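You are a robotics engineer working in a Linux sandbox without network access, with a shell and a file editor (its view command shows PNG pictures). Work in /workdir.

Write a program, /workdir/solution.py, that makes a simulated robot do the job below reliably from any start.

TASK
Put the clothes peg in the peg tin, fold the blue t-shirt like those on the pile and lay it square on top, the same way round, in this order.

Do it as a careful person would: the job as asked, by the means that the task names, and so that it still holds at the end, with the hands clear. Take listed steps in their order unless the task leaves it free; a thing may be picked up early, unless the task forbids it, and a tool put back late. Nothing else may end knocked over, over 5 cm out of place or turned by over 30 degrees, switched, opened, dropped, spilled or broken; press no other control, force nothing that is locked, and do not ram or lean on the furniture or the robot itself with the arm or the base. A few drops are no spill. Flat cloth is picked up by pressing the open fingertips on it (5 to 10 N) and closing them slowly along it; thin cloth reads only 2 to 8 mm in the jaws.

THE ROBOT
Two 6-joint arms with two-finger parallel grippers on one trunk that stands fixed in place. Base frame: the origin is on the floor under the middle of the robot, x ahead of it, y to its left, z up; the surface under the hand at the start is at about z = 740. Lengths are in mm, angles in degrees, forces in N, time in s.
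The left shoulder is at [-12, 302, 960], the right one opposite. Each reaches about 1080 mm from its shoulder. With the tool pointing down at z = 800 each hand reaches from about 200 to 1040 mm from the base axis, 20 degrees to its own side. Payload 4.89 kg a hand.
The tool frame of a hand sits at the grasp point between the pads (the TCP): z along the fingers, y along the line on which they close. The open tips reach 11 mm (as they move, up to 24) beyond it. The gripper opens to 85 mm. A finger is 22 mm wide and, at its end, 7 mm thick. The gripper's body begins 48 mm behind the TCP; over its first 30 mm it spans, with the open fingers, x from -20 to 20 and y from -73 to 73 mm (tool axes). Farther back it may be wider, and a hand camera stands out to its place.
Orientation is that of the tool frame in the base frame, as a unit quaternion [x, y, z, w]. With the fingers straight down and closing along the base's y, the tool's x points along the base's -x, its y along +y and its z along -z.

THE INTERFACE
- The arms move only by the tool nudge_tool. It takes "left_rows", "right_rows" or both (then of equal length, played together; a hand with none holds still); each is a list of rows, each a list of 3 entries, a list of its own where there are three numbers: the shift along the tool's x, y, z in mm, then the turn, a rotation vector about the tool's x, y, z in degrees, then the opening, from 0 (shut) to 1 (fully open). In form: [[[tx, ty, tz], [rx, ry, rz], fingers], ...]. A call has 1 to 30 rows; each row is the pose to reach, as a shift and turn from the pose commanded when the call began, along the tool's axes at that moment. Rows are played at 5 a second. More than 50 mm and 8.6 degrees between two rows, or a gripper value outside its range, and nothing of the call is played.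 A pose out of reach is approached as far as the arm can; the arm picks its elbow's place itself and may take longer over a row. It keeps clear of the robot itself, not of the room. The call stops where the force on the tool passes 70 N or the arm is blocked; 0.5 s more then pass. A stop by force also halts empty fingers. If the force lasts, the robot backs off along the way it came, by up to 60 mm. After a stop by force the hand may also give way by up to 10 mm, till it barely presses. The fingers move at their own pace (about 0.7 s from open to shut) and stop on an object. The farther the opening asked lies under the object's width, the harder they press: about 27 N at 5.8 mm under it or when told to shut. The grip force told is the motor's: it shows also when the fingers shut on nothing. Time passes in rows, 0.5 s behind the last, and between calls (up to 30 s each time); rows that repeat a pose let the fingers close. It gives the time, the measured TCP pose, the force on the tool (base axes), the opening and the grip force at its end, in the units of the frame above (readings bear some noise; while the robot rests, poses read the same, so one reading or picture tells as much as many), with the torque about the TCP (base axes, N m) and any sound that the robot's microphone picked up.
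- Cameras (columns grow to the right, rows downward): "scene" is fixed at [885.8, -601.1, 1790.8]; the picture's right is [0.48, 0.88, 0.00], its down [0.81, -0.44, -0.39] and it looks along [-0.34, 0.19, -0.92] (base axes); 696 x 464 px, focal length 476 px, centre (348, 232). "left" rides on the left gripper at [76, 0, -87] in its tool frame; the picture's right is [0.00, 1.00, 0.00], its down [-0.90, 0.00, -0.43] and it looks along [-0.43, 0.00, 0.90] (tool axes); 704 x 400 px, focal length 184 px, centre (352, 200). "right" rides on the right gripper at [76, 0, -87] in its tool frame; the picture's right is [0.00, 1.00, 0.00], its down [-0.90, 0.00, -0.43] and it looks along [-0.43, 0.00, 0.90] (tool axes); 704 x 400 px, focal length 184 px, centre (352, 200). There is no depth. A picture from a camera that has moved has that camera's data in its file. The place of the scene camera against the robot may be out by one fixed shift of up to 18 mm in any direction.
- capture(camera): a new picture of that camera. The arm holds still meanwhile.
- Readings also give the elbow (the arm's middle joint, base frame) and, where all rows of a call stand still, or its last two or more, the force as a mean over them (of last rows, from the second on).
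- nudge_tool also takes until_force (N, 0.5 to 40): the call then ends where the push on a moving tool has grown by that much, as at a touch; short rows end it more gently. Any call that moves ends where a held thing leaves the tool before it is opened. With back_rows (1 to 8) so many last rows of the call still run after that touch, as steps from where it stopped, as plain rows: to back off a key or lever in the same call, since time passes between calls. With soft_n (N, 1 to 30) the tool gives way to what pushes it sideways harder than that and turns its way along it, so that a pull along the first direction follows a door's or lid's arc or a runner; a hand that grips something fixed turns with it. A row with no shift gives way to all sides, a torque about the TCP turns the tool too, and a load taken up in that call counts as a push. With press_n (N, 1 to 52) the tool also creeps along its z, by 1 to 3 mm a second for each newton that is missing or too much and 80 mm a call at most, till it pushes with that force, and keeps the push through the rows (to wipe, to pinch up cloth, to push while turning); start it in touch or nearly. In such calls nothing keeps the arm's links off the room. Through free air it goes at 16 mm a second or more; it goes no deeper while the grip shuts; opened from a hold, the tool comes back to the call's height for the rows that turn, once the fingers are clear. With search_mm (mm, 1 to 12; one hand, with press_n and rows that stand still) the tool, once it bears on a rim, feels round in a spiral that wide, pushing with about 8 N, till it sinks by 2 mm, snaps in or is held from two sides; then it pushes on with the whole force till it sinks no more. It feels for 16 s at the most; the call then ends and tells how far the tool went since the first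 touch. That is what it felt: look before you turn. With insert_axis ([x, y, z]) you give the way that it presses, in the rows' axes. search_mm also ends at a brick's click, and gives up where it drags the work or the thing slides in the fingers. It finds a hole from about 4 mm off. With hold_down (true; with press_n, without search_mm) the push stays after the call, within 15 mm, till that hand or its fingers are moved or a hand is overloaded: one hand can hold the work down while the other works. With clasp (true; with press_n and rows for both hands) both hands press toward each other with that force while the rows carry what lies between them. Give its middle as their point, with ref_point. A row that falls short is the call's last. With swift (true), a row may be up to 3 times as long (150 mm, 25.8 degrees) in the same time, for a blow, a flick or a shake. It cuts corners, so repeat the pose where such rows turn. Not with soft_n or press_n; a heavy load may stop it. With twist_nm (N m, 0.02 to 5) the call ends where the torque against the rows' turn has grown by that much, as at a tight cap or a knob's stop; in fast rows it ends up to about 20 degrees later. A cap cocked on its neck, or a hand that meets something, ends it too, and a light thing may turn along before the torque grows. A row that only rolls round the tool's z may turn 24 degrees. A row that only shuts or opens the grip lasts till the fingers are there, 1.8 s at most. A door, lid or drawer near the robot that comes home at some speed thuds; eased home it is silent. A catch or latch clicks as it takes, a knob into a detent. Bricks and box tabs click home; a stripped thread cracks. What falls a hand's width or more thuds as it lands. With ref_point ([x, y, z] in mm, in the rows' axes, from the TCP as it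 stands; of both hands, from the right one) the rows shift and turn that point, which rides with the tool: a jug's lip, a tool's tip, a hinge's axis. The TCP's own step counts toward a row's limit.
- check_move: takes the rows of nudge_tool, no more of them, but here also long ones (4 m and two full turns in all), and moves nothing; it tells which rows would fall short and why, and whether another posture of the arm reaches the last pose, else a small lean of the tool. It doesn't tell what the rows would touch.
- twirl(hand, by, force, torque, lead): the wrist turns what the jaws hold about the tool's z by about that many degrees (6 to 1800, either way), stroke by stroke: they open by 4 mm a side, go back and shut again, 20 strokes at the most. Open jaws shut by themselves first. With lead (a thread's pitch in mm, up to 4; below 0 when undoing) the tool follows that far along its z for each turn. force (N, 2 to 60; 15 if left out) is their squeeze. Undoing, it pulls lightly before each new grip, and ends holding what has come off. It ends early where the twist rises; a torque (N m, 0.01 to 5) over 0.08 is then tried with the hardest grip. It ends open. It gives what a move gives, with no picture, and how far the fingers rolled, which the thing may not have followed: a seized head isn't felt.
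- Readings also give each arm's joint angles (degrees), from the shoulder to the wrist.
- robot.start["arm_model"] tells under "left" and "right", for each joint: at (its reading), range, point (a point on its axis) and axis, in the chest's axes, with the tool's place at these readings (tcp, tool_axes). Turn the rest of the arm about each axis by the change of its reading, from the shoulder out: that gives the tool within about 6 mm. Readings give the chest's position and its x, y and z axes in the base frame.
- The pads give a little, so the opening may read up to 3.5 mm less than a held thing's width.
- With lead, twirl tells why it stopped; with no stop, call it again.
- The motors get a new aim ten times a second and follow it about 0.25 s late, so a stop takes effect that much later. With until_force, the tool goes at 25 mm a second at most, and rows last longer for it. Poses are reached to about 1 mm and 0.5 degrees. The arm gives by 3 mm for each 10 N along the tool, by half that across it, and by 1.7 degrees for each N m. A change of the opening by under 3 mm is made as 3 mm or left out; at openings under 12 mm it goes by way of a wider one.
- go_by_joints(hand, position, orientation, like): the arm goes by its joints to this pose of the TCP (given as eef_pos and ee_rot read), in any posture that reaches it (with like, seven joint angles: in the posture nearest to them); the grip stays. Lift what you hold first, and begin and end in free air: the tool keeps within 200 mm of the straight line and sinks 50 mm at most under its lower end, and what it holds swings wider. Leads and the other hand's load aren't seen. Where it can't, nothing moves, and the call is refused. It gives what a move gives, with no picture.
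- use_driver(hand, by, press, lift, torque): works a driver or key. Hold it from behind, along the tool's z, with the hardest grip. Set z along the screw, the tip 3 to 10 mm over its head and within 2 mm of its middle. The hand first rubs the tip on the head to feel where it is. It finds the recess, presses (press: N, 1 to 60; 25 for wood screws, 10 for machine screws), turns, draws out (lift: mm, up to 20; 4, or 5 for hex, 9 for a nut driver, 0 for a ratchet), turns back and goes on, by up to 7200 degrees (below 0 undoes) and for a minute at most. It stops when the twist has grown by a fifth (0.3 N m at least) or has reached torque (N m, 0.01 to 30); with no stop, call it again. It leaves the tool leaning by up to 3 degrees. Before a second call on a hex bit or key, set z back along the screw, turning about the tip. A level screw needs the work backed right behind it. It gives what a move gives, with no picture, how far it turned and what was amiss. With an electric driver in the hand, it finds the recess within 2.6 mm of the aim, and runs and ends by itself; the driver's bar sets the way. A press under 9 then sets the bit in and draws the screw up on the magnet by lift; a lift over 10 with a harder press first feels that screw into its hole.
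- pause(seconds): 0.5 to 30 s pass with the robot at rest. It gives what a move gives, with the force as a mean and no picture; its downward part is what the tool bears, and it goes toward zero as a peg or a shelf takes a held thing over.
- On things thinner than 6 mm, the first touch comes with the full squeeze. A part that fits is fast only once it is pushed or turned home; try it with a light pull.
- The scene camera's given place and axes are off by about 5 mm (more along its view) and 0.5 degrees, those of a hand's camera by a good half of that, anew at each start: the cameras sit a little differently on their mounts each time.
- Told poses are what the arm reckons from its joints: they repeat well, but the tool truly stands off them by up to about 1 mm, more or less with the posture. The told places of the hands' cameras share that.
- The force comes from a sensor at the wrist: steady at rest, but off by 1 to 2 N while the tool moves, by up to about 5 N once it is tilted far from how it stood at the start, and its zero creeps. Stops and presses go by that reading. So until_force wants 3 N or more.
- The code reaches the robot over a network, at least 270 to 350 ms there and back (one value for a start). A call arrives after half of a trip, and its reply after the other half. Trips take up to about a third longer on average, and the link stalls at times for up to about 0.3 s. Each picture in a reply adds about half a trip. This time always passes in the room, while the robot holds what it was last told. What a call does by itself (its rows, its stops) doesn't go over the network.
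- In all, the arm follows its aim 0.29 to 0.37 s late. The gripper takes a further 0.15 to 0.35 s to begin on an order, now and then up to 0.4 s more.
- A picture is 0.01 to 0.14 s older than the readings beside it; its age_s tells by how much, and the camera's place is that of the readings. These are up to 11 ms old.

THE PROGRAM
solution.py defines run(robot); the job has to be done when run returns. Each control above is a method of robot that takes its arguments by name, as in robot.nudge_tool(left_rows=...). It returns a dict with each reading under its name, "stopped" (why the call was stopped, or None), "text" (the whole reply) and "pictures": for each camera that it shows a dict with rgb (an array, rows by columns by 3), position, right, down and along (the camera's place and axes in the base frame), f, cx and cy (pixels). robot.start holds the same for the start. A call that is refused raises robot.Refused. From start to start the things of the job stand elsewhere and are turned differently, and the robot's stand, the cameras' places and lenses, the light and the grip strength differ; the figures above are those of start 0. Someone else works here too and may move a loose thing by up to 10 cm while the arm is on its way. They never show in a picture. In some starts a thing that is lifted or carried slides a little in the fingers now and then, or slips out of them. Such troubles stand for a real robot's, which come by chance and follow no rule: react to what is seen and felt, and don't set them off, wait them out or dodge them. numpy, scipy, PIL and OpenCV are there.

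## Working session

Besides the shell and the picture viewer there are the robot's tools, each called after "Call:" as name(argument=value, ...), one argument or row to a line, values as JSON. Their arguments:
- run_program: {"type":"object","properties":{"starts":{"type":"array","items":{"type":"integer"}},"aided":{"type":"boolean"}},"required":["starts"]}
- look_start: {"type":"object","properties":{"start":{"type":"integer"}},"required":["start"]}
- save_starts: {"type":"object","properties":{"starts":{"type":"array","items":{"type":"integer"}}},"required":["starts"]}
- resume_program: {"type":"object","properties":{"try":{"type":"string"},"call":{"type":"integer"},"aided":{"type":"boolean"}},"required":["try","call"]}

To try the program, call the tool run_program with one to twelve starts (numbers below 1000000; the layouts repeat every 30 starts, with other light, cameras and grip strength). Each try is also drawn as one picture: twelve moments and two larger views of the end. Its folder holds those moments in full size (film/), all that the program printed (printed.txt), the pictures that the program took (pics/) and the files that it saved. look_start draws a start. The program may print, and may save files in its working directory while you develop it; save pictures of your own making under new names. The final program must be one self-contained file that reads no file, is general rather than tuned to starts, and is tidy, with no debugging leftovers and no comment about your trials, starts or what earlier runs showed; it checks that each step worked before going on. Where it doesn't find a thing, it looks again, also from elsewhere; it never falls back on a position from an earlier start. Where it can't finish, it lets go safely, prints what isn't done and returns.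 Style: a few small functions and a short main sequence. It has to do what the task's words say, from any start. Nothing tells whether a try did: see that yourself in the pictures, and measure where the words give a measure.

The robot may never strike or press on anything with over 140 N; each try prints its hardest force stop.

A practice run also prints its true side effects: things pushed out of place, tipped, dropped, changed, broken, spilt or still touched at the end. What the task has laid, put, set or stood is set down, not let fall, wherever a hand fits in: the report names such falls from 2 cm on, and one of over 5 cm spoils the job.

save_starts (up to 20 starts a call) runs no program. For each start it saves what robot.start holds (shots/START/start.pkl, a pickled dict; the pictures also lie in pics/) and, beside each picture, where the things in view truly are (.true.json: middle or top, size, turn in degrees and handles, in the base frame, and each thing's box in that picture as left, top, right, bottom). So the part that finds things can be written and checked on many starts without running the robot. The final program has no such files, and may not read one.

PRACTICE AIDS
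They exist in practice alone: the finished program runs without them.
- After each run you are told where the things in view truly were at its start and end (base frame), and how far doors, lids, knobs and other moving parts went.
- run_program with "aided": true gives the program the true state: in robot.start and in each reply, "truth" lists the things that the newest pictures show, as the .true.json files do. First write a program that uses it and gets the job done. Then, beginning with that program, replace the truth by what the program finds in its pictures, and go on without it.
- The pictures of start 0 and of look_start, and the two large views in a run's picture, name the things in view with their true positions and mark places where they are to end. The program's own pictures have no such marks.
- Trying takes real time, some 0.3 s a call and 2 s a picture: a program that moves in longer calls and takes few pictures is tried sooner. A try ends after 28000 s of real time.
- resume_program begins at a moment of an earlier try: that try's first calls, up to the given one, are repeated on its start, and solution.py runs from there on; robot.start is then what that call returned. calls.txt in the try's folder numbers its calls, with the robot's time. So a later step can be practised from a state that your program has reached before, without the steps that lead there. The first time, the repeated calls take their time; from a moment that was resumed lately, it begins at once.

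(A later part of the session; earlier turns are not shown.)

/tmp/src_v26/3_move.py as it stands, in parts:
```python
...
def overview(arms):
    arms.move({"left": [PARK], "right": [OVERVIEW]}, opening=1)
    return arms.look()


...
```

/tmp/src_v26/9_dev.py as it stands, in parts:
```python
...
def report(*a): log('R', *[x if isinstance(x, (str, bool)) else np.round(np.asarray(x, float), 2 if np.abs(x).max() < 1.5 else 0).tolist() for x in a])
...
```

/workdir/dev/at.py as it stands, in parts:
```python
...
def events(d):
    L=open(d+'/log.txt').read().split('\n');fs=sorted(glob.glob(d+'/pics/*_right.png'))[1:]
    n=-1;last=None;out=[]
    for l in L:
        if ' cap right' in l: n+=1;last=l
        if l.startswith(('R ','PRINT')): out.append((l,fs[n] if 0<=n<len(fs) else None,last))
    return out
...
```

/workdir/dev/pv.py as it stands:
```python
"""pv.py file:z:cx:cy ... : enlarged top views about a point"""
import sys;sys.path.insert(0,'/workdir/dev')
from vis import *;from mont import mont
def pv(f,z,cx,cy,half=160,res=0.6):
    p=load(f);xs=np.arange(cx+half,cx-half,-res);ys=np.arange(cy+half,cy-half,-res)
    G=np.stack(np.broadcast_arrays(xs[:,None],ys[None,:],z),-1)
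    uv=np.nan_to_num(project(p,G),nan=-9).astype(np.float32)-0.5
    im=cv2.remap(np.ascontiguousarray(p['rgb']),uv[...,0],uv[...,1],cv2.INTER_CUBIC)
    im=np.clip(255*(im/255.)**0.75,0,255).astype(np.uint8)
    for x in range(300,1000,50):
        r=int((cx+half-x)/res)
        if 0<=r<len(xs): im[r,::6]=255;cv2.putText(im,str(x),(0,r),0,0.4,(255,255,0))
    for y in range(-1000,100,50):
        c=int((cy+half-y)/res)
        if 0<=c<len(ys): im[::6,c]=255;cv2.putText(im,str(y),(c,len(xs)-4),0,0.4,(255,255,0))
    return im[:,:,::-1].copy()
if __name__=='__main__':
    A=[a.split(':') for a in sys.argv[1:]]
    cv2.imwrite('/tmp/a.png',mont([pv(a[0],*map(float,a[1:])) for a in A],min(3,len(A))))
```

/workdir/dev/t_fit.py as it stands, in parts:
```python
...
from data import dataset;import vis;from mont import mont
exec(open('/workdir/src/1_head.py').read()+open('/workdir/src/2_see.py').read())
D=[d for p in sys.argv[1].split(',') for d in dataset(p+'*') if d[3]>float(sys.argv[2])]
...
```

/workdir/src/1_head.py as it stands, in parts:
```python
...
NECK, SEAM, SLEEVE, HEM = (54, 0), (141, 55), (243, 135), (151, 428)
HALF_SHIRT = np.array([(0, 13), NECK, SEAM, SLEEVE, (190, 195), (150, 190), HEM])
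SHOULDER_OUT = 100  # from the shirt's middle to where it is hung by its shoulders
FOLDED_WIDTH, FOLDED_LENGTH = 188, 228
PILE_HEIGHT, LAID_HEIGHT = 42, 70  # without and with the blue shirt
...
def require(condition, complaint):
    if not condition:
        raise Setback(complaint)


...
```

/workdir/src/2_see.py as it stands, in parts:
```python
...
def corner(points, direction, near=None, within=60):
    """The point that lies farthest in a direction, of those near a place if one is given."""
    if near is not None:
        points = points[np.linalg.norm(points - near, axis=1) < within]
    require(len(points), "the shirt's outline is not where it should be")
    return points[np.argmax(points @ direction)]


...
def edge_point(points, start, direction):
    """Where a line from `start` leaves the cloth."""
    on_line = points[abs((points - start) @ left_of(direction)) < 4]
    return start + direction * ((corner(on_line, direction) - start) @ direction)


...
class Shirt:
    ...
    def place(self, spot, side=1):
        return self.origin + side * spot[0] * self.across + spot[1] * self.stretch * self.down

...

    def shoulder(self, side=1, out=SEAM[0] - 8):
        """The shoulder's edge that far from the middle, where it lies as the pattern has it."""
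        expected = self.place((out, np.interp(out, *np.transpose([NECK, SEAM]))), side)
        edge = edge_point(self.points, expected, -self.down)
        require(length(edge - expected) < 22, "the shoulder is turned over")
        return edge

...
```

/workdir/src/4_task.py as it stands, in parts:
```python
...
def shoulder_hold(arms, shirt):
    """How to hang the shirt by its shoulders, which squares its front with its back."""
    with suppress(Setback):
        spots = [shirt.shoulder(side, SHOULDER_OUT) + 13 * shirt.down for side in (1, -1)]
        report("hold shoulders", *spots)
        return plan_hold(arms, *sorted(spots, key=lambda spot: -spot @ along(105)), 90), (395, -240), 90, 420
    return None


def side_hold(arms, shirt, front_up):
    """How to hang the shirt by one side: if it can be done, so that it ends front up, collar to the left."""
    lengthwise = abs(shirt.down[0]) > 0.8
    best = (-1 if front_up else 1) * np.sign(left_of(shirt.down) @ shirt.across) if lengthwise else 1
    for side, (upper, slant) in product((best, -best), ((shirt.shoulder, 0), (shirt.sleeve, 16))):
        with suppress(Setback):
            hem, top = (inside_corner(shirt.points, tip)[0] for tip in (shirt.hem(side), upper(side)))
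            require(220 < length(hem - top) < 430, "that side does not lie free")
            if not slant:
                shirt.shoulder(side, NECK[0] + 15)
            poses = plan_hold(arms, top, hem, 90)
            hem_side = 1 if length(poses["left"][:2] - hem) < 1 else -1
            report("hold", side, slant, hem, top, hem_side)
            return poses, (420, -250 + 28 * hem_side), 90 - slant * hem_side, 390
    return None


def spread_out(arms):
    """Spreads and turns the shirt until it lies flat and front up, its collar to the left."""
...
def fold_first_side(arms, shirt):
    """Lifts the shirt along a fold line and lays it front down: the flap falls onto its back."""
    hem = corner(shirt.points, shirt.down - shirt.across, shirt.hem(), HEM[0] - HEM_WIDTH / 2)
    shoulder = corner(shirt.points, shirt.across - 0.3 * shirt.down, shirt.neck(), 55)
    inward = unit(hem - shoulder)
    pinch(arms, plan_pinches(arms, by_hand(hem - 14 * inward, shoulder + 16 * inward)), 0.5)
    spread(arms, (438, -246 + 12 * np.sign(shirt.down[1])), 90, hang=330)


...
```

View /tmp/a.png

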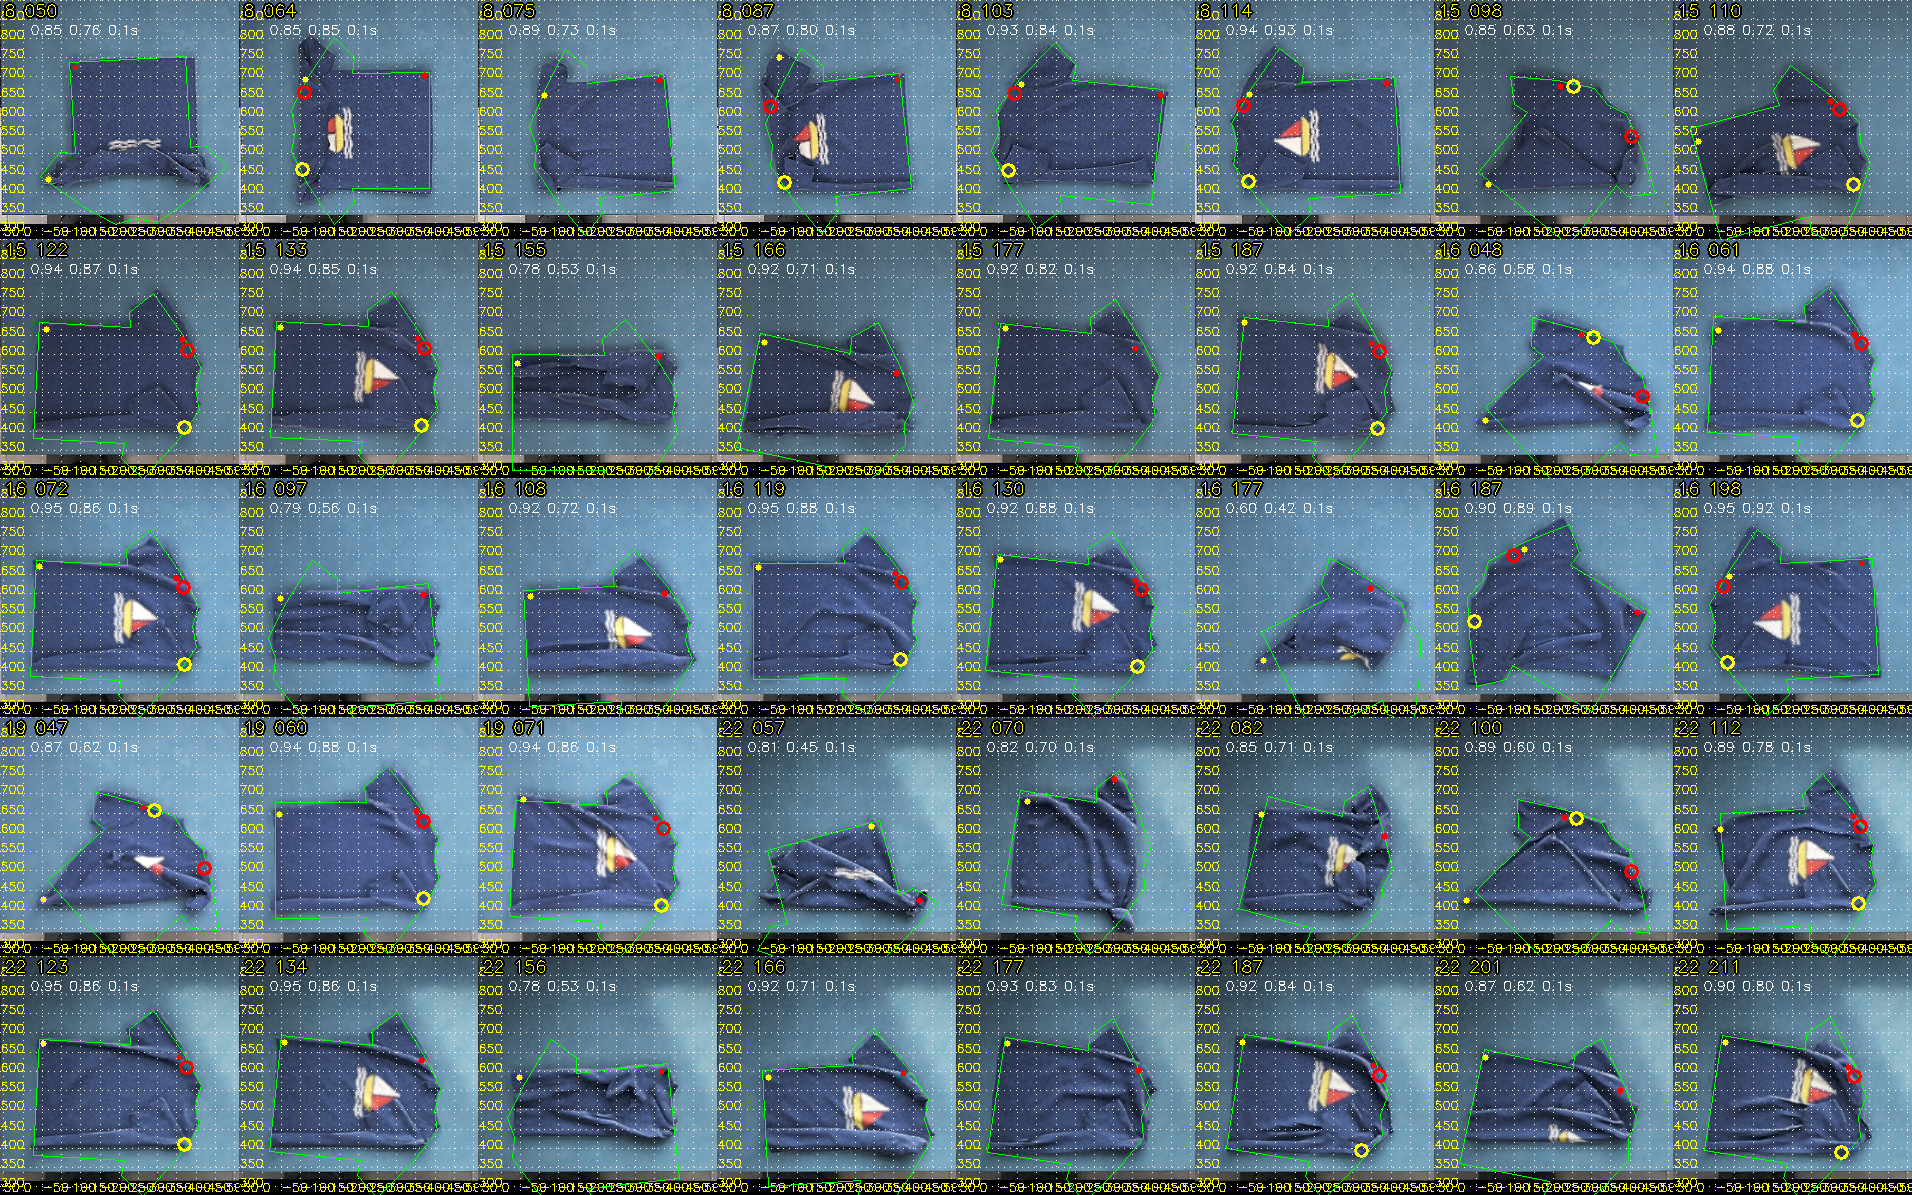

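```bash
cd /workdir; python3 - <<'E'
p='src/2_see.py';s=open(p).read()
a=s.index('    def shoulder(');
s=s[:a]+'''    def seam(self, side=1):
        return edge_point(self.points, self.place((SEAM[0] - 8, SEAM[1]), side), -self.down)

    def neck(self, side=1):
        found = corner(self.points, 0.15 * side * self.across - self.down, self.place(NECK, side), 45)
        require((found - self.origin) @ self.down < 24, "the collar is turned over")
        return found

    def shoulder(self, side, out):
        """The point of the shoulder's edge that lies that far out from the neck."""
        return corner(self.points, side * self.across - 0.3 * self.down, self.neck(side), out)
'''
open(p,'w').write(s)
p='src/4_task.py';s=open(p).read()
s=s.replace("shirt.shoulder(side, SHOULDER_OUT)","shirt.shoulder(side, 45)").replace("((shirt.shoulder, 0), (shirt.sleeve, 16))","((shirt.seam, 0), (shirt.sleeve, 16))").replace("shirt.shoulder(side, NECK[0] + 15)","shirt.neck(side)")
s=s.replace("corner(shirt.points, shirt.across - 0.3 * shirt.down, shirt.neck(), 55)","shirt.shoulder(1, 55)")
open(p,'w').write(s)
p='src/1_head.py';s=open(p).read()
s=s.replace("SHOULDER_OUT = 100  # from the shirt's middle to where it is hung by its shoulders\n","")
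open(p,'w').write(s)
E
cat > dev/e6.py <<'E'

def entry(arms):
    fold_first_side(arms, spread_out(arms))
    overview(arms)
    report('first')
E
dev/build.sh dev/e6.py; sed -n 30,38p runs/026_start19/calls.txt | cut -c1-120
```

```text
30 79.1 s nudge_tool
31 85.1 s nudge_tool
32 86.9 s nudge_tool
33 89.3 s nudge_tool
34 92.9 s nudge_tool
35 93.2 s capture
36 97.4 s nudge_tool
37 105.2 s nudge_tool
38 108.6 s nudge_tool
```

Call:
resume_program(
  try="026_start19",
  call=34,
  aided=true,
)

```text
start 19: the program ran to its end; ended at 259 s after 47 calls; force stops 0; side effects: none; picture: runs/027_start19/film.png
truly, at the start (base frame, mm): clothes peg middle [510.0, -99.0, 748.0], turned -62.0 degrees; peg tin middle [716.0, -811.0, 765.0], turned -64.0 degrees; blue t-shirt middle [559.0, -393.0, 774.0], its own corners (two of the hem, then the upper outer ends) [[551.0, -437.0, 741.0], [531.0, -386.0, 742.0], [548.0, -277.0, 741.0], [616.0, -433.0, 741.0]], the middle of its top edge [559.0, -364.0, 796.0], 18% lying open; folded t-shirt middle [487.0, -816.0, 771.0], turned -91.0 degrees; folded t-shirt middle [489.0, -817.0, 750.0], turned -92.0 degrees; coffee jug middle [827.0, 200.0, 975.0], turned 0.0 degrees
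truly, at the end (base frame, mm): clothes peg middle [720.0, -809.0, 752.0], turned 0.0 degrees; peg tin middle [716.0, -811.0, 765.0], turned -64.0 degrees; blue t-shirt middle [519.0, -238.0, 746.0], its own corners (two of the hem, then the upper outer ends) [[631.0, -432.0, 742.0], [483.0, -477.0, 746.0], [605.0, -181.0, 766.0], [672.0, -111.0, 741.0]], the middle of its top edge [448.0, -43.0, 742.0], 62% lying open; coffee jug middle [827.0, 200.0, 975.0], turned 0.0 degrees; tablet dish middle [690.0, 395.0, 910.0], turned 180.0 degrees
truly, parts that move: radio tuning knob turns from 0 (shut) to 270 (open) degrees: 0 at the start, 0 to 0 on the way, 0 at the end; radio volume knob turns from 0 (shut) to 270 (open) degrees: 0 at the start, 0 to 0 on the way, 0 at the end
```

```bash
cd /workdir; grep -E "^R|PRINT" runs/027_start19/log.txt; python3 dev/at.py 027 state,first
```

```text
R state 0.86 0.62 True 132.0 0.84
R hold shoulders [645.0, -356.0] [493.0, -472.0]
R state 0.78 0.76 False 15.0 0.92
R hold -1.0 16.0 [705.0, -104.0] [383.0, -103.0] -1.0
R state 0.89 0.76 False -78.0 0.92
R hold 1.0 0.0 [646.0, -419.0] [583.0, -113.0] -1.0
R state 0.88 0.78 False -75.0 0.92
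R hold 1.0 16.0 [663.0, -391.0] [696.0, -90.0] -1.0
R state 0.9 0.92 True -84.0 0.92
R firstTraceback (most recent call last):
  File "/workdir/dev/at.py", line 23, in <module>
    p=load(f)
  File "/workdir/dev/vis.py", line 4, in load
    d={k:np.array(v) if isinstance(v,list) else v for k,v in json.load(open(f.replace('.png','.json'))).items()}
                                                                            ^^^^^^^^^
AttributeError: 'NoneType' object has no attribute 'replace'
```

View /tmp/a.png

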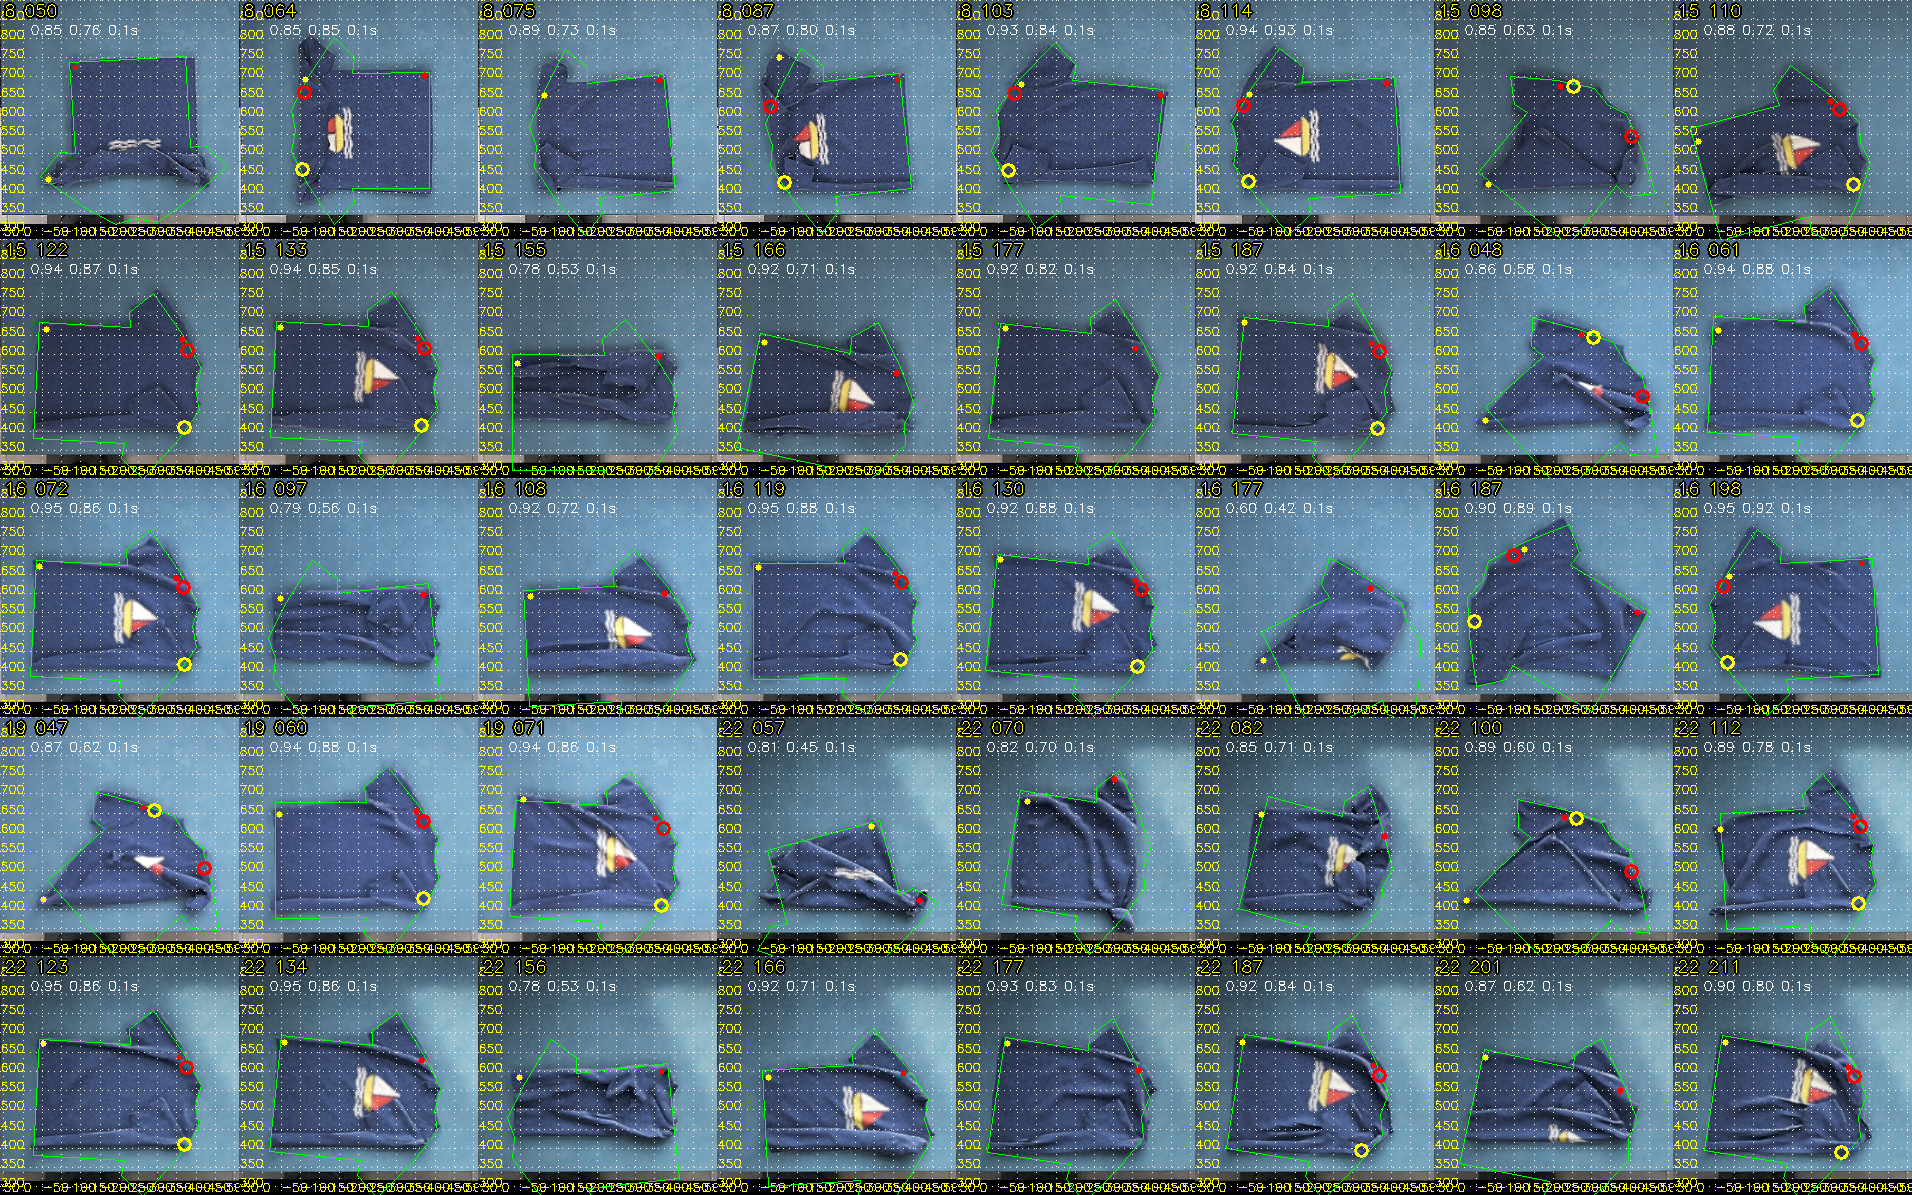

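```bash
cd /workdir; ls runs/027_start19/pics | grep right.png | tr '\n' ' '; python3 - <<'E'
p='dev/at.py';s=open(p).read()
s=s.replace("fs=sorted(glob.glob(d+'/pics/*_right.png'))[1:]","fs=sorted(glob.glob(d+'/pics/*_right.png'));fs=fs[len(fs)-sum(' cap right' in l for l in L):]")
open(p,'w').write(s)
E
python3 dev/at.py 027 state,first; grep -E "cap right|pinch<.*g[0-9]\.[0-9]/" runs/027_start19/log.txt | cut -c1-150
```

```text
049_right.png 062_right.png 073_right.png 085_right.png 096_right.png 108_right.png #2 cap right [[421, -48, 754], [547, -239, 763], [412, -420, 756], [709, -219, 752]] [585.0, -442.0, 742.0] 0.59 785.0
#4 [47 t=108] pinch<spread_out l [648, -360, 768, -98, -3, -25] F[2, 1, 7] g3.3/42 r [497, -475, 769, 38, 0, 0] F[0, 1, 7] g3.5/14 gap122/68 
#11 cap right [[693, -155, 742], [738, -315, 743], [520, -403, 747], [464, -83, 765]] [415.0, -248.0, 747.0] 0.68 784.0
#13 [158 t=140] pinch<spread_out l [384, -103, 768, 0, 0, 0] F[0, -1, 6] g4.4/12 r [704, -104, 768, 0, 0, 0] F[0, 0, 6] g5.5/5 gap110/93 
#20 cap right [[516, -418, 756], [660, -435, 759], [713, -145, 743], [310, -180, 718]] [495.0, -131.0, 742.0] 0.7 777.0
#22 [260 t=170] pinch<spread_out l [584, -114, 768, -78, 0, -1] F[-1, 0, 8] g4.8/42 r [648, -417, 766, -78, 0, 0] F[-1, 0, 7] g2.4/42 gap162/54 
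#29 cap right [[657, -409, 742], [404, -455, 747], [529, -148, 749], [709, -89, 741]] [496.0, -104.0, 762.0] 0.72 771.0
#31 [372 t=203] pinch<spread_out l [695, -92, 766, 83, 0, 0] F[-1, 1, 7] g4.8/4 r [662, -392, 766, 84, 0, 0] F[-1, 0, 7] g3.5/42 gap154/33 
#38 cap right [[453, -458, 747], [721, -430, 742], [764, -225, 741], [376, -116, 754]] [583.0, -70.0, 742.0] 0.85 773.0
#40 [508 t=238] pinch<fold_first_side l [605, -88, 766, -80, 0, 0] F[0, -1, 8] g2.9/13 r [664, -425, 766, -80, 0, 0] F[0, 2, 6] g3.5/12 gap193/39 
#47 cap right [[631, -432, 742], [483, -477, 746], [605, -181, 766], [672, -111, 741]] [448.0, -43.0, 742.0] 0.62 771.0
```

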